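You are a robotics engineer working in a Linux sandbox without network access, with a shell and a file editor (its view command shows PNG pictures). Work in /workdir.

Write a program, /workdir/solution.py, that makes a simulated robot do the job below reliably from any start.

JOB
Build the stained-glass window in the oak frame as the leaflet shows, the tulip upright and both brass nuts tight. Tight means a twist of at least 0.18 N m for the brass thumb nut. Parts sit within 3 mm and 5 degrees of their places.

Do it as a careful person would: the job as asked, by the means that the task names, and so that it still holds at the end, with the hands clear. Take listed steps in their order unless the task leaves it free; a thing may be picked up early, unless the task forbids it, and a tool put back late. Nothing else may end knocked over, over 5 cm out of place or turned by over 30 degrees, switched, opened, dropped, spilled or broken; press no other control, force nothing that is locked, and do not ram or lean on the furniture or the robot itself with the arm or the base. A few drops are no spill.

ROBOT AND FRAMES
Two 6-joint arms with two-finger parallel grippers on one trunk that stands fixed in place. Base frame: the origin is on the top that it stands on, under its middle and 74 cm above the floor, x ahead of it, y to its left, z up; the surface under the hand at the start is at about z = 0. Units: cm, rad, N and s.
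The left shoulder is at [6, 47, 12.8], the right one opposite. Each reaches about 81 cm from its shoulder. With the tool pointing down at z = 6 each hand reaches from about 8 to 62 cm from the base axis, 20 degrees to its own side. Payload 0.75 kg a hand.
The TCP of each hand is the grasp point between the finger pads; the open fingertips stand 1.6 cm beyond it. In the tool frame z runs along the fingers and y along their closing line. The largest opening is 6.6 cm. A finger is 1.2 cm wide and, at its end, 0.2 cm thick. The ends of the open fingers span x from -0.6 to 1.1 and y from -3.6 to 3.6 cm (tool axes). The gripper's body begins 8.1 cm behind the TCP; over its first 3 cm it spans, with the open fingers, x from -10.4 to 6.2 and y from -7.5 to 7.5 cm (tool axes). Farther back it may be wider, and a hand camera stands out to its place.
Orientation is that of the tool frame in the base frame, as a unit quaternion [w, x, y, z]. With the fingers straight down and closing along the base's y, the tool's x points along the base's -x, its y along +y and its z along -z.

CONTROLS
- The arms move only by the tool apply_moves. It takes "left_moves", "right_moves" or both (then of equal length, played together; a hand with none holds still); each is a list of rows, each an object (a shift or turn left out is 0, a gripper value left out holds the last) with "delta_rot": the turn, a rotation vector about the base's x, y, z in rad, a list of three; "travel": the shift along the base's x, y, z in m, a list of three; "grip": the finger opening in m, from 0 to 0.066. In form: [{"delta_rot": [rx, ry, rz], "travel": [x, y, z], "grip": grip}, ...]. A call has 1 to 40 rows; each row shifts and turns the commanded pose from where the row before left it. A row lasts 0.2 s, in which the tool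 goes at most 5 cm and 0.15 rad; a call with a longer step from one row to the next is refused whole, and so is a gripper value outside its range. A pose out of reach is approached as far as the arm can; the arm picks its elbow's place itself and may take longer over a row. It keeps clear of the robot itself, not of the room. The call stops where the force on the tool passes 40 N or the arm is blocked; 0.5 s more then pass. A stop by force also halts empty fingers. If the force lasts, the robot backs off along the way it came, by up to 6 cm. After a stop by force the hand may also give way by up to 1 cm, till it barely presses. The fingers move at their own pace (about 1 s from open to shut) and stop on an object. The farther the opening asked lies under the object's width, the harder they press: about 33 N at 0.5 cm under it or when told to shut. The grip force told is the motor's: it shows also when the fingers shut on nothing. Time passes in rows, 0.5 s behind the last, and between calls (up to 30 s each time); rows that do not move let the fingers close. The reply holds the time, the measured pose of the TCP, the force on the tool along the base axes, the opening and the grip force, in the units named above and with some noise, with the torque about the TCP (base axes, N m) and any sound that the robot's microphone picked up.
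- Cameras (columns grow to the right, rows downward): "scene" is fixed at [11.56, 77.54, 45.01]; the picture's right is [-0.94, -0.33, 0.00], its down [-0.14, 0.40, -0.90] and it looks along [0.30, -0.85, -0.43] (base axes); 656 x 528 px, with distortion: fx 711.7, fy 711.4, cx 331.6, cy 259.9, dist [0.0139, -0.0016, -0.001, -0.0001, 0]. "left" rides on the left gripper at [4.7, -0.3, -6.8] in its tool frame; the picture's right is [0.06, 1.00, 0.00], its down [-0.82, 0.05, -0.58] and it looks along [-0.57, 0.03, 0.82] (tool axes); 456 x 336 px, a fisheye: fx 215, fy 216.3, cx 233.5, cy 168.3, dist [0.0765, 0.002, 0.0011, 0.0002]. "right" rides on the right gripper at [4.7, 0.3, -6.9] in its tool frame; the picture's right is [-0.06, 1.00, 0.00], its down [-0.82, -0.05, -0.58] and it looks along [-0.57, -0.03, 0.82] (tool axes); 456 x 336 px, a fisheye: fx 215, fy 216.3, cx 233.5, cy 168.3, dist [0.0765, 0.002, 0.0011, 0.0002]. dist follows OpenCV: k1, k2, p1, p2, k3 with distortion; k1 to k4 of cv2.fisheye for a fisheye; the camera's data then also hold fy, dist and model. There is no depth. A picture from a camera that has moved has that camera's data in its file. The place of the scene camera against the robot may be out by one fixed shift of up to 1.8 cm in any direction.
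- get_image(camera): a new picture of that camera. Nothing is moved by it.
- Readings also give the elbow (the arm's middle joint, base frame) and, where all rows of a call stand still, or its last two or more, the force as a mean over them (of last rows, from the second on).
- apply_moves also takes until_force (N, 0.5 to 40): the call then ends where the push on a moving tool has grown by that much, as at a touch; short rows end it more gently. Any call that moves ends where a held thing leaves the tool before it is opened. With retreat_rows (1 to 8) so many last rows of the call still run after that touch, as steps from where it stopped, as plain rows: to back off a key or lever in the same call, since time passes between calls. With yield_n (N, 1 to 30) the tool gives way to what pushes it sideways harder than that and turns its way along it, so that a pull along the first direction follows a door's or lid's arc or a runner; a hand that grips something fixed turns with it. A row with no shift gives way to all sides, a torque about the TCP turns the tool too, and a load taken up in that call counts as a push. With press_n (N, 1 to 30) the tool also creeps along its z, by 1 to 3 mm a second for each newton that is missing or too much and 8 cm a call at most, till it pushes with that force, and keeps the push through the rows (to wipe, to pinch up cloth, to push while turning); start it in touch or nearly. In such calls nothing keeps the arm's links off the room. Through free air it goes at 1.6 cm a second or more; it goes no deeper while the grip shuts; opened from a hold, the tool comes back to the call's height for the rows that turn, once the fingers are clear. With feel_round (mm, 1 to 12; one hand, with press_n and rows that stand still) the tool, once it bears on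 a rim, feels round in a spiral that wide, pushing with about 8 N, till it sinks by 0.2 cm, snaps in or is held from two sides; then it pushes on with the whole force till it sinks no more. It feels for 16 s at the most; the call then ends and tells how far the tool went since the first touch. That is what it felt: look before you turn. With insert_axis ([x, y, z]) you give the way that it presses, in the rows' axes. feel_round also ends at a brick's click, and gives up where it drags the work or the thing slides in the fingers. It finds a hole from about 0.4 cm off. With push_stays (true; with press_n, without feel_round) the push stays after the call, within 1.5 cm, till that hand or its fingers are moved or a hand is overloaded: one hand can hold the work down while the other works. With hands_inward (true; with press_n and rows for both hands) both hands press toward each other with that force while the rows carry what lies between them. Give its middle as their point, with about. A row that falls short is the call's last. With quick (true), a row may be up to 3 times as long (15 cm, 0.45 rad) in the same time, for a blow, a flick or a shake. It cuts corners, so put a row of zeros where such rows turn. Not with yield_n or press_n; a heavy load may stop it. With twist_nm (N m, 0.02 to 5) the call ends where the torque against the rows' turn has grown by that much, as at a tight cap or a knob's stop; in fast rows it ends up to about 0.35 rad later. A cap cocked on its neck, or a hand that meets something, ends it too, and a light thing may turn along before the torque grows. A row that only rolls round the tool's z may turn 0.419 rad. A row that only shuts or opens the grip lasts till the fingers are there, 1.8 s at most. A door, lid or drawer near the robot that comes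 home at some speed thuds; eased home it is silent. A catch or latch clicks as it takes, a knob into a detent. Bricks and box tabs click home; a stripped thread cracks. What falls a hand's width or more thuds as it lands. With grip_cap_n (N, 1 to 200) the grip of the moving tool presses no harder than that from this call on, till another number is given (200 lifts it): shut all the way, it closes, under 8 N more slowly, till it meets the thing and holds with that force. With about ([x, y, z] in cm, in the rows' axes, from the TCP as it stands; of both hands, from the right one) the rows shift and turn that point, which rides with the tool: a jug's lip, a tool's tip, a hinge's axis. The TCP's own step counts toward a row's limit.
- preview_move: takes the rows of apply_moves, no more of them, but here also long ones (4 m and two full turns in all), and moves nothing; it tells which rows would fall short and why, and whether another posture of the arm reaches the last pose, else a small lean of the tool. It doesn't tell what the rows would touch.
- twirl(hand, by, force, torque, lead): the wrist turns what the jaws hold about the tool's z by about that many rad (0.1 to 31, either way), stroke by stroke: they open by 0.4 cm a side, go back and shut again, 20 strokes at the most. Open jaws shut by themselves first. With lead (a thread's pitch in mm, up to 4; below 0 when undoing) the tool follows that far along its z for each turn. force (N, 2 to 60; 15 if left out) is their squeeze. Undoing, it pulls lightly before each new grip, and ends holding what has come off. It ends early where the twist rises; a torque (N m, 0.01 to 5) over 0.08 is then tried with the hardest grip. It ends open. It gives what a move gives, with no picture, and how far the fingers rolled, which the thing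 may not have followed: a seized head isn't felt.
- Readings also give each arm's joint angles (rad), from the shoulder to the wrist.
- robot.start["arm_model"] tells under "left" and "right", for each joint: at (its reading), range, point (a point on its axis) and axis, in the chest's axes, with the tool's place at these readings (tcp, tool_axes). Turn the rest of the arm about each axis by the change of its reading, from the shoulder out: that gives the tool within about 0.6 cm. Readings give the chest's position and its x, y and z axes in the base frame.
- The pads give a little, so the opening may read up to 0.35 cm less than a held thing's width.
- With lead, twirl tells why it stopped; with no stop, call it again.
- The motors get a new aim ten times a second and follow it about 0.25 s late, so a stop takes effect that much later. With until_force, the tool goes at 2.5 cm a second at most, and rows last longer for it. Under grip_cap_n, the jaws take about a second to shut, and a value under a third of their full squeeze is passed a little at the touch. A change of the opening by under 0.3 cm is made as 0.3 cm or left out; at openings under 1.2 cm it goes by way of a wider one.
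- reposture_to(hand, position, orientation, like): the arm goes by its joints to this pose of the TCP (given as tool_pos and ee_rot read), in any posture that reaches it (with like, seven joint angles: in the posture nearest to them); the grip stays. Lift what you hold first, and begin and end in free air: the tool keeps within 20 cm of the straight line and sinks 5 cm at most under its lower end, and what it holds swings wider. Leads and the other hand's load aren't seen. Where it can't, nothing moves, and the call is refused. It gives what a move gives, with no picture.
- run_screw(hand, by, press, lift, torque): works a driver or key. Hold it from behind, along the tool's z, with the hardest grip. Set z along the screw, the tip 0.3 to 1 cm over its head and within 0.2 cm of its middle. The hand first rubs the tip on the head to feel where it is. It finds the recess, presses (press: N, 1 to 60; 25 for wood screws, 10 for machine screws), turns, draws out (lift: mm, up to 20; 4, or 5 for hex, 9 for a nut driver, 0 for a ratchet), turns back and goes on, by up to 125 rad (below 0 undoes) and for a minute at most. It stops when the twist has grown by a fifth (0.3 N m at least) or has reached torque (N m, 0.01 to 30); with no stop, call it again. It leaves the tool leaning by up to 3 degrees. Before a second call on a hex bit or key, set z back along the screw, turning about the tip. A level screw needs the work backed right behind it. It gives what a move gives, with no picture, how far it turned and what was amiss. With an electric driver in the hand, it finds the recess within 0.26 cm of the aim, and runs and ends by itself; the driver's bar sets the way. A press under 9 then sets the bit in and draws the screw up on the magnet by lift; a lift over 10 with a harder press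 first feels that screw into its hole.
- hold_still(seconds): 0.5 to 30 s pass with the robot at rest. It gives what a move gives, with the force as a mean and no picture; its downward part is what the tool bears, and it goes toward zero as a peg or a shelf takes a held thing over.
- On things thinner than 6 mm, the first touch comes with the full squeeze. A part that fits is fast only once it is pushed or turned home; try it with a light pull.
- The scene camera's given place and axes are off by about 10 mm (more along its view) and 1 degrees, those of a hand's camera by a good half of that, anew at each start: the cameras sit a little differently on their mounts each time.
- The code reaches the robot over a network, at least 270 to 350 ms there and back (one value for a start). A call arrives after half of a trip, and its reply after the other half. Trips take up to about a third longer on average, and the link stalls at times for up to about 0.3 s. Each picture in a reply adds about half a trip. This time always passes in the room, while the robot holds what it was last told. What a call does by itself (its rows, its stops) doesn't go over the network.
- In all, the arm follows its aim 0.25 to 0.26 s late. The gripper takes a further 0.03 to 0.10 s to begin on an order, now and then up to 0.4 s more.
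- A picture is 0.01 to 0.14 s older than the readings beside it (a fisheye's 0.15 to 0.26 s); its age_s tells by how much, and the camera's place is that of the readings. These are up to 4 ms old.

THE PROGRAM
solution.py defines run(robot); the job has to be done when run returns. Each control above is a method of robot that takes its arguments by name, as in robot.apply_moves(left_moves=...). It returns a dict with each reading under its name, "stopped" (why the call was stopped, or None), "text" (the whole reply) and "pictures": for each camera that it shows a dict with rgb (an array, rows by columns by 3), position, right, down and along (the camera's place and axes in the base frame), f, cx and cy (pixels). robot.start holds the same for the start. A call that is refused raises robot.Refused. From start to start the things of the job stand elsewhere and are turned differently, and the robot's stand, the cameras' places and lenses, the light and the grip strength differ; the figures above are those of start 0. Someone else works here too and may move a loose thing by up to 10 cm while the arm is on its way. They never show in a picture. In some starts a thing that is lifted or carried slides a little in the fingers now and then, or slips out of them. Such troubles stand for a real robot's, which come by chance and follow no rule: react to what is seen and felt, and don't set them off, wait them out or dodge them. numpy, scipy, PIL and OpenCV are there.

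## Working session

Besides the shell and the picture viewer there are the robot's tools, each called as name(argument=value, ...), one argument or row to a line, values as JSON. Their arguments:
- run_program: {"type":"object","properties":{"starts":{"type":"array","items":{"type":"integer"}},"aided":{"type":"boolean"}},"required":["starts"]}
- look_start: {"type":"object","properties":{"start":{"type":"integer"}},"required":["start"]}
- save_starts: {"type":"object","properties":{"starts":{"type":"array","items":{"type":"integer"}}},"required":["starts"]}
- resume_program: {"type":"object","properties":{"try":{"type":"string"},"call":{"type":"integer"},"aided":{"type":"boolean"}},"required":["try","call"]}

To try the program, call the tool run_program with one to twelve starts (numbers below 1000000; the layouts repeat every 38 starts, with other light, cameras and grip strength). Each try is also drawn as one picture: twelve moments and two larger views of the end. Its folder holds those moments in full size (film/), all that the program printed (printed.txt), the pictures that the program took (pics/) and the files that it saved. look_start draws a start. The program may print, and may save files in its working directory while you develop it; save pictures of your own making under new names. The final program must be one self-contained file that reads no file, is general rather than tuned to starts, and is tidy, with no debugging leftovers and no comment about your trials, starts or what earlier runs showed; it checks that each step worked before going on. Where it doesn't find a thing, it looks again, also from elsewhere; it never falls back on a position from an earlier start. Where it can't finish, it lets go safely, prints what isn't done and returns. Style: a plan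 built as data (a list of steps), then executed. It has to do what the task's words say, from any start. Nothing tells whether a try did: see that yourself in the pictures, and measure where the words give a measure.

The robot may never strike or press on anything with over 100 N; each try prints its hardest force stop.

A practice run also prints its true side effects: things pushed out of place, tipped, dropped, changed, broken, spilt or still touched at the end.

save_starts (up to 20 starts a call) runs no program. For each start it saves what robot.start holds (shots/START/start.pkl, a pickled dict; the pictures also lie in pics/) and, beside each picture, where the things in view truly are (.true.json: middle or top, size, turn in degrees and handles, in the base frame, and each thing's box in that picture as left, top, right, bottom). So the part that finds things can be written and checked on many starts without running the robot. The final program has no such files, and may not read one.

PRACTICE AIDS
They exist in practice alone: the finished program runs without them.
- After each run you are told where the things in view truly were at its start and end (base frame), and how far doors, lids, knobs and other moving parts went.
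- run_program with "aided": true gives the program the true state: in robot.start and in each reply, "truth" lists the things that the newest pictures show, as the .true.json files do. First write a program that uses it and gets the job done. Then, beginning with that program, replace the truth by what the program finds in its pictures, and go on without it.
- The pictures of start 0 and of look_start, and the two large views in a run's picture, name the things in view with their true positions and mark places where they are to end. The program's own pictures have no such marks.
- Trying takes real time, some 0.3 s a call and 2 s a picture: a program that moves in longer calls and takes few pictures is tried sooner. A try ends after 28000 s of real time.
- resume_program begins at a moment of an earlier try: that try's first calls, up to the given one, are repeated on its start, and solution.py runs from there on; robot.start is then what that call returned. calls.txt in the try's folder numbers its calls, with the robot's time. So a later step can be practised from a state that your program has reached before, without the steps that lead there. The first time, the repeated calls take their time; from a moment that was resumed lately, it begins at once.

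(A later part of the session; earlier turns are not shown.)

```bash
cd /workdir && cat src/55_eyes.py src/57_survey.py
```

```text
# ---------------------------------------------------------------- looking

class Ground:
    """The table from above, put together from several views, at some height over whatever things rest on."""

    CORNER, SIZE = np.array([-8.0, -76.0]), np.array([82.0, 136.0])

    def __init__(self, views, scene, height, material, cell):
        self.cell = cell
        grid = self.CORNER + cell * np.indices((self.SIZE / cell).astype(int)[::-1])[::-1].transpose(1, 2, 0)
        points = np.dstack([grid, support_height(scene, grid.reshape(-1, 2)).reshape(grid.shape[:2]) + height])
        total, self.weight = np.zeros((*grid.shape[:2], 4), np.float32), np.full(grid.shape[:2], 1e-6, np.float32)
        for view in views:
            pixels, sight = view.pixels(points), norm(points - view.pose[:3, 3])
            coarse = 4.0 * np.indices(view.size[::-1] // 4)[::-1].reshape(2, -1).T
            depth = view.cast(view.rays(coarse), view.robot_parts + scene)[0].reshape(view.size[::-1] // 4)
            free = look_up(cv2.erode(depth.astype(np.float32), np.ones((3, 3))), pixels / 4) > sight - 4
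            weight = (view.shows(pixels) & free) * (view.pose[2, 3] / sight) ** 2 * (30 / sight) ** 3
            total += weight[..., None] * look_up(np.dstack([view.colours(), view.materials(0)[material]]), pixels)
            self.weight += weight
        total /= self.weight[..., None]
        self.seen, self.points = self.weight > 0.01, points
        self.suits = np.where(self.seen, total[..., 3] / 255, 0.3).astype(np.float32)
        slopes = gradients(cv2.GaussianBlur(total[..., :3] * np.float32((3, 2, 1)), (0, 0), 0.8))
        inside = cv2.erode(self.seen.astype(np.uint8), np.ones((5, 5)))
        self.edges = [inside * part / (slopes[0] + slopes[2] + 0.05 ** 2) for part in slopes]

    def matches(self, length, width, count, wanted):
        """The poses at which a rectangle of the material suits it best, with their marks."""
        rim = min(0.6 + 0.15 * width, 2.0)
        reach = int((np.hypot(length, width) / 2 + 2 * rim) / self.cell)
        y, x = self.cell * (np.indices((2 * reach + 1,) * 2) - reach)
        angles = np.arange(0, np.pi, np.clip(0.7 * width / length, 3 * DEG, 6 * DEG if length > 3 else 45 * DEG))
        best, heading = np.full(self.suits.shape, -1, np.float32), np.zeros(self.suits.shape)
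        for angle in angles:
            cos, sin = np.cos(angle), np.sin(angle)
            u, v = np.abs(cos * x + sin * y) - length / 2, np.abs(cos * y - sin * x) - width / 2
            out = np.maximum(u, v)
            inside, ring, band = out < 0, (out > 0.3 * rim) & (out < 1.3 * rim), np.exp(-(out / (0.35 * rim)) ** 2)
            nx, ny = np.where(u > v, cos, -sin), np.where(u > v, sin, cos)
            kernels = [inside / inside.sum() - 0.6 * ring / ring.sum()]
            kernels += [0.8 * band / band.sum() * part for part in (nx * nx - 0.3, 2 * nx * ny, ny * ny - 0.3)]
            marks = sum(cv2.filter2D(layer, -1, kernel.astype(np.float32))
                        for layer, kernel in zip([self.suits] + self.edges, kernels))
            heading[marks > best] = angle
            best = np.maximum(best, marks)
        best[~wanted(self.points)] = -1
        for _ in range(count):
            at = np.unravel_index(best.argmax(), best.shape)
            yield best[at], shift(*self.points[at][:2]) @ turn(Z, heading[at])
            best[norm(self.points[..., :2] - self.points[at][:2]) < 1.0 + 0.25 * length] = -1


def support_height(scene, spots):
    """The height of the table, or of the board or base on it, under these spots."""
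    height = np.zeros(len(spots))
    for shape, place in scene:
        for kind in STANDS:
            if shape is kind.shape:
                length, width, top = kind.rests[0].footprint
                local = carry(invert(place), np.c_[spots, height])[:, :2]
                height[(np.abs(local) < (length / 2, width / 2)).all(1)] = top
    return height


def in_sight(eye, points, scene):
    """The share of the points that nothing hides from there."""
    rays, hidden = unit(points - eye), np.zeros(len(points), bool)
    for shape, place in scene:
        hidden[shape.cast(carry(invert(place), eye), rays @ place[:3, :3], norm(points - eye) - 1.5)[0]] = True
    return 1 - hidden.mean()


class Eyes:
    """Takes pictures and brings what they show into the filter."""

    def __init__(self, robot, world, driver):
        self.robot, self.world, self.driver = robot, world, driver

    def snap(self, arm, picture=None):
        picture = picture or self.robot.get_image(camera=arm.side)['pictures'][arm.side]
        self.world.arm_moved(arm, solve_joints(arm.side, camera_pose(picture) @ invert(arm.mount)))
        arm.table = table_colour(picture['rgb'], arm.table)
        view = View(picture, arm.table)
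        view.arm, view.joints, view.opening, view.other = arm, arm.joints, arm.opening, arm.other.shapes()
        return self.aim(view)

    def aim(self, view):
        """Gives a view the pose that is now thought right for it."""
        tool = view.arm.tool_at(view.joints)
        view.pose = tool @ view.arm.camera.place
        view.robot_parts = [(finger_shape(round(view.opening, 1)), tool)] + view.other + TRUNK
        return view

    @contextlib.contextmanager
    def back_at(self, view):
        """Lets the filter go back to the posture in which a view was taken."""
        now = view.arm.joints
        self.world.arm_moved(view.arm, view.joints)
        yield self.aim(view)
        self.world.arm_moved(view.arm, now)

    def measure_fingers(self, view):
        """Learns from the fingers' outline how the camera sits on its mount."""
        arm = view.arm
        with self.back_at(view):
            view.robot_parts = []
            seen = fit([view], finger_shape(round(view.opening, 2)), arm.world(), self.world.doubt(arm, arm.camera), [],
                       lambda points: points[:, 2] > -2.3)
            if seen.quality > 0.6:
                self.world.learn(arm, arm.camera, seen._replace(information=seen.information / 3, pull=seen.pull / 3))
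        return seen

    def measure(self, view, thing, enough=0.45):
        """Fits a thing to a view, and learns from that if it suits."""
        with self.back_at(view):
            seen = fit([view], thing.kind.shape, thing.world(), self.world.doubt(thing, view.arm.camera),
                       self.world.shapes([thing]))
            if seen.quality > enough and seen.amount > 6:
                self.world.learn(thing, view.arm.camera, seen)
        return seen

    def follow(self, view, thing, narrow, wide, enough=0.45):
        """Fits a thing that may have shifted by one of two covariances; the wider has to suit clearly better."""
        before = self.world.save()
        self.world.loosen(thing, narrow)
        seen = self.measure(view, thing, enough)
        if seen.quality < 0.72 and seen.amount > 6:
            kept, needed = self.world.save(), max(seen.quality + 0.08, enough + 0.1)
            self.world.restore(before)
            self.world.loosen(thing, wide)
            other = self.measure(view, thing, needed)
            if other.quality > needed and other.amount > 6:
                return other
            self.world.restore(kept)
        return seen

    def shown(self, view, thing):
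        """How much of a thing's edges a view should show."""
        return Outline(self.aim(view), thing.kind.shape, thing.world(), self.world.shapes([thing])).weight.sum()

    def best_views(self, views, thing, count):
        amounts = [self.shown(view, thing) for view in views]
        return [views[i] for i in np.argsort(amounts)[::-1][:count] if amounts[i] > 6]

    def try_out(self, thing, parent, place, covariance, views):
        """Supposes a thing to be about there. Gives how well the views bear that out, and the filter after them."""
        before = self.world.save()
        self.world.reset(thing, parent, place, covariance)
        fits = []
        for view in self.best_views(views, thing, 3):
            fits.append(self.measure(view, thing, 0.3))
            if fits[0].quality < 0.3:
                break
        quality = sum(seen.quality * seen.amount for seen in fits) / (sum(seen.amount for seen in fits) + 10)
        others = self.world.shapes([thing] + [other for other in self.world.things if other.parent is thing])
        overlap = thing.kind.shape.overlap(thing.world(), others + TRUNK)
        after = self.world.save()
        self.world.restore(before)
        return quality - overlap, after

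    def suppose(self, thing, place, views, rests, good=0.72):
        """Tries the ways in which a thing may rest about there; gives the best mark and the filter after it."""
        best = -1.0, None
        for rest in rests:
            to_thing = adjoint(invert(rest.place))
            quality, state = self.try_out(thing, None, place @ rest.place, to_thing @ rest.doubt @ to_thing.T, views)
            best = max(best, (quality - rest.rarity, state), key=lambda entry: entry[0])
            if best[0] > good:
                break
        return best

    def on_table(self, spots):
        """Which of these spots lie on the part of the table that belongs to the job."""
        inside = [shape.rough_distance(spots) > 1.0 for shape, _ in self.world.room[1:4]]
        inside += [norm(spots[..., :2] - at[:2]) > 10 for at in SHOULDERS.values()]
        return np.all(inside, 0) & (spots[..., 0] > -4) & (spots[..., 1] < 42)

    def candidates(self, kind, count, views, wanted, fallen):
        """Places where things of a kind may rest, the likeliest first: each with its mark and its ways of resting."""
        scene, rests = self.world.shapes(), [rest for rest in kind.rests if fallen or rest.rarity < FALLEN]
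        taken = [thing.middle()[:2] for thing in self.world.things if thing.kind is kind and thing.known()]
        length, width, height = rests[0].footprint
        ground = Ground(list(map(self.aim, views)), scene, height, kind.material, 0.25 if width < 3 else 0.5)
        highest = 0 if kind in STANDS else BASE_TOP if fallen and kind.material != OAK else BOARD_TOP
        for mark, place in ground.matches(length, width, count + 3, lambda spots: self.on_table(spots) & wanted(spots)):
            place[2, 3] = support_height(scene, place[None, :2, 3])[0]
            if place[2, 3] <= highest and all(norm(place[:2, 3] - spot) > 2 for spot in taken):
                yield mark, place, rests

    def find(self, things, views, wanted=lambda spots: True, fallen=False):
        """Looks for things of one kind in the views, and tells whether all were found."""
        for thing in things:
            thing.parent, thing.found = None, False
        spots = list(self.candidates(things[0].kind, len(things), views, wanted, fallen))
        for thing in things:
            best = 1.1, None, None
            for number, (mark, place, rests) in enumerate(spots):
                if mark + 0.33 < best[0]:
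                    break
                quality, state = self.suppose(thing, place, views, rests)
                if quality > 0.3 and mark + quality / 2 > best[0]:
                    best = mark + quality / 2, state, number
            if best[1] is None:
                return False
            self.world.restore(best[1])
            del spots[best[2]]
        return True

    def face_colours(self, pane, views):
        """The colours over a pane's face, and the heights at which they lie."""
        grid = np.array(list(itertools.product(np.linspace(-2.6, 2.6, 12), [0], np.linspace(1.4, 6.2, 14))))
        total, weight = np.zeros(grid.shape), np.zeros(len(grid))
        for view in map(self.aim, views):
            off_face = carry(invert(pane.world()), view.pose[:3, 3])[1]
            points = carry(pane.world(), grid + 0.2 * np.sign(off_face) * Y)
            pixels, sight = view.pixels(points), norm(points - view.pose[:3, 3])
            free = view.cast(view.rays(pixels), self.world.shapes() + view.robot_parts)[0] > sight - 0.3
            share = (free & view.shows(pixels)) * (abs(off_face) / sight ** 2) ** 3
            total += share[:, None] * look_up(view.colours(), pixels[None])[0]
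            weight += share
        return total[weight > 0, :2] / weight[weight > 0, None], grid[weight > 0, 2]

    def stances(self, arm, target, distance, rise, count=3000):
        """Random readings at which the camera shows a point above its fingers, and where it then stands."""
        heading, rise = RANDOM.uniform(0, 2 * np.pi, count), RANDOM.uniform(*rise, count) * DEG
        back = np.c_[np.cos(heading) * np.cos(rise), np.sin(heading) * np.cos(rise), np.sin(rise)]
        right = unit(np.cross(-back, Z))
        angles = np.c_[RANDOM.uniform(-np.pi, np.pi, count), RANDOM.uniform(-24, -14, count) * DEG]
        axes = np.stack([right, np.cross(-back, right), -back], -1) @ Rotation.from_euler('ZX', angles).as_matrix()
        places = target + back * RANDOM.uniform(*distance, (count, 1))
        joints = arm.joints_for(poses(axes, places) @ invert(arm.camera.place))
        usable = joint_room(arm.side, joints) > 0.1
        return joints[usable], places[usable]

    def go_to_see(self, arm, points, distance, rise, dislike, scene, keep_off=()):
        """Takes the camera to where it sees these points, if it can; `dislike` rates the directions from them to it."""
        target = np.mean(points, 0)
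        joints, places = self.stances(arm, target, distance, rise)
        cost = 0.5 * norm(places - target) + 0.08 * way_between(joints, arm.joints)
        order = np.argsort(cost + dislike(unit(places - target)))[:400]
        obstacles = self.world.obstacles(arm) + list(keep_off)
        scene = scene + TRUNK + list(keep_off)
        failures = 0
        for batch in np.array_split(order, 10):
            for index in batch[clearance(arm, joints[batch], obstacles) > 2.4] if len(batch) else ():
                if in_sight(places[index], points, scene) > 0.6:
                    try:
                        self.driver.travel(arm, joints[index])
                        return True
                    except Trouble:
                        failures += 1
                        if failures > 2:
                            return False
        return False

    def view_of(self, points, distance, rise, dislike, scene, earlier=()):
        """A view of these points by the nearest hand that gets to see them, unlike the earlier views; or None."""
        target = np.mean(points, 0)
        olds = [unit(view.pose[:3, 3] - target) for view in earlier]
        for arm in sorted(self.world.arms, key=lambda arm: norm(target - SHOULDERS[arm.side])):
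            if not arm.load:
                self.driver.park(arm.other)
                self.driver.grip(arm, WIDEST)
                if self.go_to_see(arm, points, distance, rise, scene=scene, dislike=lambda backs: dislike(backs) + sum(
                        60 * np.maximum(backs @ old - 0.8, 0) for old in olds)):
                    return self.snap(arm)
        return None


# ---------------------------------------------------------------- finding everything

SURVEY_SPOTS = {'left': ((30, 22), (45, 12), (32, -3), (18, 5), (30, 32)),
                'right': ((30, -8), (48, -15), (45, -42), (25, -45), (12, -22), (28, -25))}
PANE_COLOURS = {'blue pane': (0.07, 0.05), 'amber pane': (0.36, -0.46),
                'leaf pane': (0.13, -0.22), 'tulip pane': (0.41, -0.11)}


class Survey:
    """Looks over the whole table and enters the things in the world."""

    def __init__(self, world, driver, eyes):
        self.world, self.driver, self.eyes = world, driver, eyes
        self.frame, self.rack, self.board, self.leaflet = (world.add(kind) for kind in (FRAME, RACK, BOARD, LEAFLET))
        self.stands = [self.frame, self.board, self.rack]
        self.panes = [world.add(PANE, self.rack, shift(x, y, BOARD_TOP), spread(0.08, 0.03, 0.01, 0.4, 0.05, 0.3))
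                      for x, y in RACK_PLACES]
        for x, y in HOLDER_PLACES:
            world.add(LONG, self.board, shift(x, y, BOARD_TOP), spread(0.04, 0.04, 0.01, 0.5, 0.5, 1.5))
        self.loose = [[world.add(kind) for _ in range(count)] for kind, count in ((RAIL, 1), (NUT, 2), (SHORT, 3))]

    def sweep(self, scatter):
        """Views from above of the whole table."""
        views = []
        for arm in self.world.arms:
            self.driver.park(arm.other)
            self.driver.grip(arm, WIDEST)
            for number, spot in enumerate(SURVEY_SPOTS[arm.side]):
                point = np.r_[spot + RANDOM.normal(0, scatter, 2), 0.0]
                if self.eyes.go_to_see(arm, [point], (32, 44), (62, 89), lambda backs: 25 * norm(backs[:, :2]), []):
                    views.append(self.eyes.snap(arm))
                    if number < 3:
                        self.eyes.measure_fingers(views[-1])
        return views

    def run(self, start):
        views = [self.eyes.snap(arm, start['pictures'][arm.side]) for arm in self.world.arms]
        for attempt in range(3):
            views = views[-6:] + self.sweep(4.0 * attempt)
            if self.enter(views):
                return
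        raise Trouble('the frame, the rack or the strip board was not found')

    def enter(self, views):
        for stand in self.stands:
            if not stand.found and self.eyes.find([stand], views):
                for view in self.eyes.best_views(views, stand, 9)[3:]:
                    self.eyes.measure(view, stand)
        if not (all(stand.found for stand in self.stands) and self.name_panes(views)):
            return False
        clear = [view for view in views if view.table is not GLARING]
        self.find_walls(clear)
        self.find_leaflet(clear)
        for things in self.loose:
            self.eyes.find(things, views)
        return True

    def search(self, thing):
        """Looks for a thing that is not where it was thought to be: about there, and then all over the table."""
        last, views = thing.middle() * (1, 1, 0), []
        for radius, count in ((13, 2), (20, 2)) if thing.found or thing.missing else ():
            for _ in range(count):
                point = last + RANDOM.normal(0, radius / 3 * (radius > 13), 3) * (1, 1, 0) + Z
                view = self.eyes.view_of([point], (26, 38), (50, 89), lambda backs: 10 * norm(backs[:, :2]),
                                         self.world.shapes([thing] + self.stands[1:]), views)
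                views += [view] if view else []
            if views and self.recognise(thing, views, last, radius):
                return
        for scatter in (0.0, 5.0):
            if self.recognise(thing, self.sweep(scatter), last, np.inf):
                return
        raise Trouble(f'the {thing.name} is nowhere to be seen')

    def find_again(self, thing, views, centre, radius):
        """Finds a thing within a circle, with the heading nearest to its last; else leaves it as it was."""
        before, last = self.world.save(), thing.world()
        if not self.eyes.find([thing], views, lambda spots: norm(spots[..., :2] - centre[:2]) < radius, True):
            self.world.restore(before)
            return False
        if thing.kind in (FRAME, RACK) and thing.place[:3, 0] @ last[:3, 0] < 0:
            self.world.relabel(thing, BOTH_WAYS[1])
        if thing.kind is PANE:
            set_upright(self.world, thing, *self.eyes.face_colours(thing, views))
        return True

    def recognise(self, thing, views, centre, radius):
        """Checks the stands in these views, and then looks for the thing: in its stand, if it has one, or about."""
        for stand in self.stands:
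            if max(self.eyes.shown(view, stand) for view in views) > 40:
                quality, state = self.eyes.try_out(stand, None, stand.place, spread(0.5, 0.5, 0.01, 0.03, 0.03, 2), views)
                if quality > 0.5 or not self.find_again(stand, views, stand.middle(), 16) and quality > 0.35:
                    self.world.restore(state)
        if thing in self.stands:
            return not thing.missing
        if thing.parent and not thing.parent.missing:
            quality, state = self.eyes.try_out(thing, thing.parent, thing.place, spread(0.2, 0.1, 0.1, 1.5, 1.5, 1.5), views)
            if quality > 0.35:
                self.world.restore(state)
                return True
        return self.find_again(thing, views, centre, radius)

    def name_panes(self, views):
        names = [step.part for step in PLAN if step.part in PANE_COLOURS]
        faces = [self.eyes.face_colours(pane, views) for pane in self.panes]
        if min(len(colours) for colours, _ in faces) < 60:
            return False
        misses = [[norm(colours.mean(0) - PANE_COLOURS[name]) ** 2 for name in names] for colours, _ in faces]
        for pane, index, face in zip(self.panes, linear_sum_assignment(misses)[1], faces):
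            pane.name = names[index]
            set_upright(self.world, pane, *face)
        return True

    def find_leaflet(self, views):
        """The leaflet stands on the side of the paper's patch that faces the robot."""
        ground = Ground(list(map(self.eyes.aim, views)), self.world.shapes(), 0.0, PAPER, 0.5)
        _, labels, sizes, _ = cv2.connectedComponentsWithStats(np.uint8(ground.suits > 0.6))
        if len(sizes) < 2 or sizes[1:, -1].max() < 300 or not any(view.arm.side == 'left' for view in views):
            self.world.room += UNSEEN_LEAFLET
            return
        paper = ground.points[labels == 1 + sizes[1:, -1].argmax()]
        feet = []
        for heading in np.arange(-135, -45, 1.0) * DEG:
            local = carry(turn(Z, -heading), paper)
            feet.append((local[local[:, 1] < local[:, 1].min() + 1.5], heading))
        foot, heading = max(feet, key=lambda entry: len(entry[0]))
        place = turn(Z, heading) @ shift((foot[:, 0].min() + foot[:, 0].max()) / 2, foot[:, 1].min() + 9.6)
        self.world.reset(self.leaflet, None, place, spread(0.5, 0.5, 0.01, 0.03, 0.03, 1.0))

    def find_walls(self, views):
        """The walls stand just beyond where the table is seen to end."""
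        ground = Ground(list(map(self.eyes.aim, views)), self.world.shapes(), 0.0, TABLE, 0.5)
        table, (x, y, _) = ground.suits > 0.6, ground.points.transpose(2, 0, 1)
        rows, columns = table.sum(1) > 30, (table & (y < 0)).sum(0) > 30
        seen = rows.any() and columns.any() and any(view.arm.side == 'right' for view in views)
        walls = (y[rows].min() - 3.5, x[:, columns].max() - 0.5) if seen else ()
        self.world.room = room_shapes(*walls, neighbour=self.rack.middle()[1] + 20)


def set_upright(world, pane, colours, heights):
    """Turns a pane's own axes over if its tulip or its leaves show that it stands on its head."""
    marks = {'tulip pane': colours[:, 0], 'leaf pane': colours[:, 1]}.get(pane.name)
    if marks is not None and len(marks) > 20 and np.corrcoef(marks, heights)[0, 1] < -0.1:
        world.relabel(pane, half_turns(PANE_HEIGHT / 2)[1])
```

```bash
cd /workdir && cat src/60_plan.py
```

```text
# ---------------------------------------------------------------- choosing grips

# A part comes straight down to its seat. `entry` is how high above it the part first meets its
# guides, and `drop` from how high it may slide home where the hand cannot follow it.
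Seat = namedtuple('Seat', 'place entry drop')
# A pick tells the tool's pose against the thing and its opening; the grip is the hold after it has shut.
Pick = namedtuple('Pick', 'cost arm grip tool opening')
# A loose thing may be taken askew, for the closing fingers turn it into line.
Style = namedtuple('Style', 'cost room yaw tilt')
STYLES = sorted(Style(narrow + 0.12 * abs(yaw) + 0.16 * abs(tilt), room, yaw * DEG, tilt * DEG)
                for narrow, room in ((0, 2.0), (0.5, 1.3)) for yaw in (0, -18, 18, -32, 32) for tilt in (0, -12, 12, -24, 24))
HOVER, STAND_OFF, SOFT_DROP = 2.0, 5.0, 7.5
HAND_OVER_COST, PUT_DOWN_COST = 6.0, 9.0
NUT_OPENING, STROKE_STEP = 3.6, 10 * DEG


def opening_for(grip, room=2.0):
    return round(min(grip.width + room, WIDEST), 1)


def lift_for(thing):
    """How far a thing has to rise to be free of what it rests in."""
    if thing.parent and thing.parent.kind is FRAME:
        return STUD_TOP + 0.5 - carry(thing.place, thing.kind.shape.corners)[:, 2].min()
    return 4.0 if thing.kind is LONG else 3.0


def raised(places, heights):
    """Each of the poses at each of the heights above it."""
    return np.array([shift(z=height) for height in heights]) @ places[:, None]


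def by_width(grips):
    """The numbers of the grips, in groups of one width."""
    return {width: [number for number, grip in enumerate(grips) if grip.width == width]
            for width in {grip.width for grip in grips}}


def nearness(gaps, margin):
    """What it costs to come so near to an obstacle."""
    return np.where(gaps > margin, 1.2 * np.maximum(1.5 - gaps, 0) ** 2 + 30 * np.maximum(0.35 - gaps, 0) ** 2, np.inf)


def path_costs(arm, tools, obstacles, opening, margin):
    """For rows of poses: what each pose costs for being near an obstacle or a joint's limit."""
    joints = arm.joints_for(tools)
    room = joint_room(arm.side, joints)
    gaps, usable = np.full(room.shape, -1.0), (room > 0.01).all(1) & (np.ptp(joints, axis=1) < 1.5).all(1)
    if usable.any():
        gaps[usable] = clearance(arm, joints[usable].reshape(-1, 6), obstacles, opening, cap=1.5).reshape(-1, tools.shape[1])
    return nearness(gaps, margin) + 75 * np.maximum(0.2 - room, 0) ** 2 + 1500 * np.maximum(0.06 - room, 0) ** 2


def table_costs(tools, opening):
    """What poses cost for bringing the hand's body or the wrist near the table."""
    corners = hand_shape(opening).corners
    body = np.r_[corners[corners[:, 2] < -2], box(4.5, 4.5, (-HAND - 4, -HAND), BLACK).corners]
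    return nearness(carry(tools, body)[..., 2].min(1), 0.2)


def second_holds(kind, held, grips):
    """For each of the grips the tool poses with which another hand can take it beside the one that holds."""
    tools = np.array([twin @ grip.tool for grip in grips for twin in kind.twins])
    free = norm(carry(tools, -12 * Z[None])[:, 0] - carry(held.tool, -12 * Z)) > 15
    giver = [(hand_shape(opening_for(held, 1.0)), held.tool)]
    for (width, group), back in itertools.product(by_width(grips).items(), (0, 2, 4)):
        rows = free & np.isin(np.arange(len(tools)) // len(kind.twins), group)
        if rows.any():
            free[rows] = shape_clearance(hand_shape(opening_for(grips[group[0]])), tools[rows] @ shift(z=-back), giver, 1.0) > 0.5
    return [own[usable] for own, usable in zip(tools.reshape(len(grips), -1, 4, 4), free.reshape(len(grips), -1))]


class Planner:
    """Chooses hands and grips. It leaves the idle arm out of account, as that makes room when asked."""

    def __init__(self, world):
        self.world, self.passes = world, {}

    def surroundings(self, thing):
        return self.world.room + self.world.shapes([thing])

    def picks(self, thing, place, arm, style=STYLES[0]):
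        """For each of the kind's grips the best way to take the thing from that place."""
        kind, scene, result = thing.kind, self.world.shapes([thing]), {}
        obstacles = self.surroundings(thing)[1:] + [(kind.shape, place)]
        heights = carry(place, kind.shape.corners)[:, 2]
        for width, group in by_width(kind.grips).items():
            opening = opening_for(kind.grips[group[0]], style.room)
            holds = place @ np.array([twin @ kind.grips[number].tool for number in group for twin in kind.twins])
            pads = poses(np.eye(3), carry(holds, PAD[None])[:, 0])
            tools = pads @ turn(Z, style.yaw) @ invert(pads) @ holds @ shift(*PAD) @ turn(X, style.tilt) @ shift(*-PAD)
            tips = carry(tools, fingertips(opening, opening + 1.0))
            floor = support_height(scene, tips.reshape(-1, 3)[:, :2]).reshape(len(tools), -1) + min(0.18, np.ptp(heights) / 5)
            lifts = poses(np.eye(3), np.maximum(floor - tips[..., 2], 0).max(1)[:, None] * Z)
            holds, tools = lifts @ holds, lifts @ tools
            depth = heights.max() - carry(tools, fingertips(width))[..., 2].reshape(-1, 2, 2).min(2).max(1)
            way = np.stack([tools @ shift(z=-STAND_OFF), tools @ shift(z=-STAND_OFF / 2), tools], 1)
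            costs = path_costs(arm, way, obstacles, opening, 0.03).max(1) + 1.5 * (1 + tools[:, 2, 2]) + style.cost
            costs += table_costs(tools, opening) + RANDOM.uniform(0, 1.5 * thing.misses, len(tools))
            liftable = joint_room(arm.side, arm.joints_for(shift(z=lift_for(thing)) @ tools)) > 0.01
            costs += np.where(liftable & (depth > 0.25), 15 * np.maximum(0.7 - depth, 0), np.inf)
            for number, row in zip(group, np.arange(len(costs)).reshape(len(group), -1)):
                best, grip = row[costs[row].argmin()], kind.grips[number]
                result[number] = Pick(costs[best] + grip.cost, arm, grip._replace(tool=invert(place) @ holds[best]),
                                      invert(place) @ tools[best], opening)
        return [result[number] for number in range(len(kind.grips))]

    def placings(self, thing, seat, arm, grips):
        """For each grip: the cost of seating the thing, its pose there, and how high above that it is let go."""
        kind, obstacles = thing.kind, self.surroundings(thing)
        places = seat.place @ np.array(kind.twins)
        heights = np.r_[np.arange(0, min(seat.drop, seat.entry) + 0.1, 0.5), seat.entry, seat.entry + HOVER]
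        result = [(np.inf, None, None)] * len(grips)
        for width, group in by_width(grips).items():
            group = [number for number in group if grips[number].places]
            if not group:
                continue
            tools = np.array([place @ grips[number].tool for number in group for place in places])
            costs = path_costs(arm, raised(tools, heights), obstacles, width + 0.4, 0.15)
            worst = np.maximum.accumulate(costs[:, ::-1], 1)[:, :1:-1] + heights[:-2] + 6.0 * (heights[:-2] > SOFT_DROP)
            total = (worst.min(1) + 2.0 * (1 + tools[:, 2, 2]) * (kind is not LONG)).reshape(len(group), -1)
            for row, number in enumerate(group):
                twin = total[row].argmin()
                result[number] = total[row, twin], places[twin], heights[worst[row * len(places) + twin].argmin()]
        return result

    def outlook(self, thing, seat):
        """For each arm and each of the kind's grips: what it costs to seat the thing, with up to three hand-overs."""
        kind = thing.kind
        outlook = direct = {arm: np.array([cost for cost, _, _ in self.placings(thing, seat, arm, kind.grips)])
                            for arm in self.world.arms}
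        if kind is not NUT and kind.name not in self.passes:
            self.passes[kind.name] = np.array([
                [grip.cost + HAND_OVER_COST if len(holds) else np.inf
                 for grip, holds in zip(kind.grips, second_holds(kind, held, kind.grips))] for held in kind.grips])
        for _ in range(0 if kind is NUT else 3):
            outlook = {arm: np.minimum(direct[arm], (self.passes[kind.name] + outlook[arm.other]).min(1)) for arm in direct}
        return outlook

    def best_pick(self, thing, place, outlook, styles, limit=np.inf):
        """The pick that leads to the seat at the least cost, with that cost; or None."""
        least, best = min(costs.min() for costs in outlook.values()), None
        for style, arm in itertools.product(styles, self.world.arms):
            if style.cost + least + 1.0 < limit:
                for pick, later in zip(self.picks(thing, place, arm, style), outlook[arm]):
                    if pick.cost + later < limit:
                        limit, best = pick.cost + later, pick._replace(cost=pick.cost + later)
        return best

    def choose(self, things, outlook):
        """Which of these things to take, and how. One that lies loose may be put down and taken anew."""
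        least, best, limit = min(costs.min() for costs in outlook.values()), (None, None), np.inf
        for styles, thing in itertools.product((STYLES[:2], STYLES[2:]), things):
            later = outlook
            if thing.parent is None and thing.kind in (SHORT, NUT, RAIL):
                later = {arm: np.minimum(costs, least + PUT_DOWN_COST + 3.0) for arm, costs in outlook.items()}
            elif styles[0] is not STYLES[0]:
                continue
            pick = self.best_pick(thing, thing.world(), later, styles, limit)
            if pick:
                best, limit = (thing, pick), pick.cost
        return best

    def meeting(self, thing, giver, held, hold, count=2500):
        """The giver's readings at which the other hand can take the thing in that hold; or None."""
        taker, obstacles = giver.other, self.surroundings(thing)
        spots = RANDOM.uniform((14, -22, 16), (40, 22, 42), (count, 3))
        places = poses(Rotation.random(count, RANDOM).as_matrix(), spots) @ shift(*-thing.kind.shape.middle)
        givers, takers = (arm.joints_for(np.stack([places @ tool, places @ tool @ shift(z=-STAND_OFF)], 1))
                          for arm, tool in ((giver, held.tool), (taker, hold)))
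        room = np.minimum(joint_room(giver.side, givers).min(1), joint_room(taker.side, takers).min(1))
        for index in np.argsort(-np.minimum(room, 0.35) + 0.002 * way_between(givers[:, 0], giver.joints))[:40]:
            load = thing.kind.shape, invert(held.tool)
            if (room[index] > 0.08 and clearance(giver, givers[index], obstacles, load=load).min() > 2.9
                    and clearance(taker, takers[index], obstacles + giver.shapes(givers[index, 0])[:2]).min() > 2.9):
                return givers[index, 0]
        return None

    def takeover(self, thing, giver, held, outlook, limit):
        """The best pick for the other hand, with what it costs from there on, and the giver's readings for it."""
        grips = thing.kind.grips
        if thing.kind is NUT or not outlook[giver.other].min() + HAND_OVER_COST < limit:
            return None, None
        options = [(later + grip.cost + HAND_OVER_COST, grip, hold) for grip, later, holds
                   in zip(grips, outlook[giver.other], second_holds(thing.kind, held, grips)) for hold in holds]
        for cost, grip, hold in sorted(options, key=lambda option: option[0])[:12]:
            joints = self.meeting(thing, giver, held, hold) if cost < limit else None
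            if joints is not None:
                return Pick(cost, giver.other, grip._replace(tool=hold), hold, opening_for(grip)), joints
        return None, None

    def resting_places(self, thing, arm, held, count=600):
        """Free places on the table where the hand can lay the thing down as it holds it, the easiest first."""
        kind, obstacles = thing.kind, self.surroundings(thing)
        ways = [rest.place @ twin for rest in kind.rests if rest.rarity in (0, FALLEN) for twin in kind.twins[:4]]
        as_held = pose(thing.world()[:3, :3])
        ways.append(shift(z=-carry(as_held, kind.shape.corners)[:, 2].min()) @ as_held)
        which = RANDOM.integers(len(ways), size=count)
        places = poses(Rotation.from_rotvec(RANDOM.uniform(-np.pi, np.pi, (count, 1)) * Z).as_matrix(),
                       RANDOM.uniform((14, -38, 0), (48, 32, 0), (count, 3))) @ np.array(ways)[which]
        tools = shift(z=0.2) @ places @ held.tool
        costs = path_costs(arm, raised(tools, (0, STAND_OFF)), obstacles, opening_for(held, 1.0), 0.03).max(1)
        costs += 2.0 * (1 + tools[:, 2, 2]) + 20.0 * (which == len(ways) - 1) + 10.0 * (np.abs(places[:, 2, 2]) < 0.5)
        gaps = shape_clearance(kind.shape, places, obstacles[1:], 5.0)
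        costs += np.where(gaps > 1.5, 5.0 - gaps, np.inf)
        return [places[index] for index in np.argsort(costs) if np.isfinite(costs[index])]

    def stopover(self, thing, arm, held, outlook, limit):
        """The place to lay the thing down at, if taking it anew from there costs less than the limit; or None."""
        best, limit = None, limit - PUT_DOWN_COST
        if thing.kind in (SHORT, NUT, RAIL) and min(costs.min() for costs in outlook.values()) + 1.0 < limit:
            for number, place in enumerate(self.resting_places(thing, arm, held)[:60]):
                if best is not None and number >= 12:
                    break
                pick = self.best_pick(thing, place, outlook, STYLES[:1], limit)
                if pick:
                    best, limit = place, pick.cost
        return best

    def stroke(self, nut, seat):
        """The pick from which a nut on its stud is turned best, and the angle of the clockwise stroke from there."""
        obstacles, angles, best = self.surroundings(nut), -STROKE_STEP * np.arange(36), (np.inf, None, None)
        turns = np.array([turn(Z, angle) for angle in angles])
        for arm, grip in itertools.product(self.world.arms, NUT.grips):
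            tools = seat.place @ turns @ grip.tool
            costs = path_costs(arm, raised(tools, (0.1, 0.7)), obstacles, NUT_OPENING, 0.03).max(1)
            first = path_costs(arm, np.stack([tools, tools @ shift(z=-STAND_OFF)], 1), obstacles, NUT_OPENING, 0.03)[:, 1]
            jumps = np.abs(arm.joints_for(tools) - np.roll(arm.joints_for(tools), 1, 0)).max(1) > 3 * STROKE_STEP
            worst = np.maximum(costs, first) + 4.0 * (1 + grip.tool[2, 2])
            for steps in range(1, 19):
                worst = np.maximum(worst, np.roll(np.where(jumps, np.inf, costs + 4.0 * (1 + grip.tool[2, 2])), -steps))
                if steps >= 3 and worst.min() + 50 / steps < best[0]:
                    hold = turns[worst.argmin()] @ grip.tool
                    best = worst.min() + 50 / steps, Pick(0.0, arm, grip._replace(tool=hold), hold, NUT_OPENING), steps
        if best[1] is None:
            raise Trouble('no hand can turn the nut')
        return best[1], best[2] * STROKE_STEP
```

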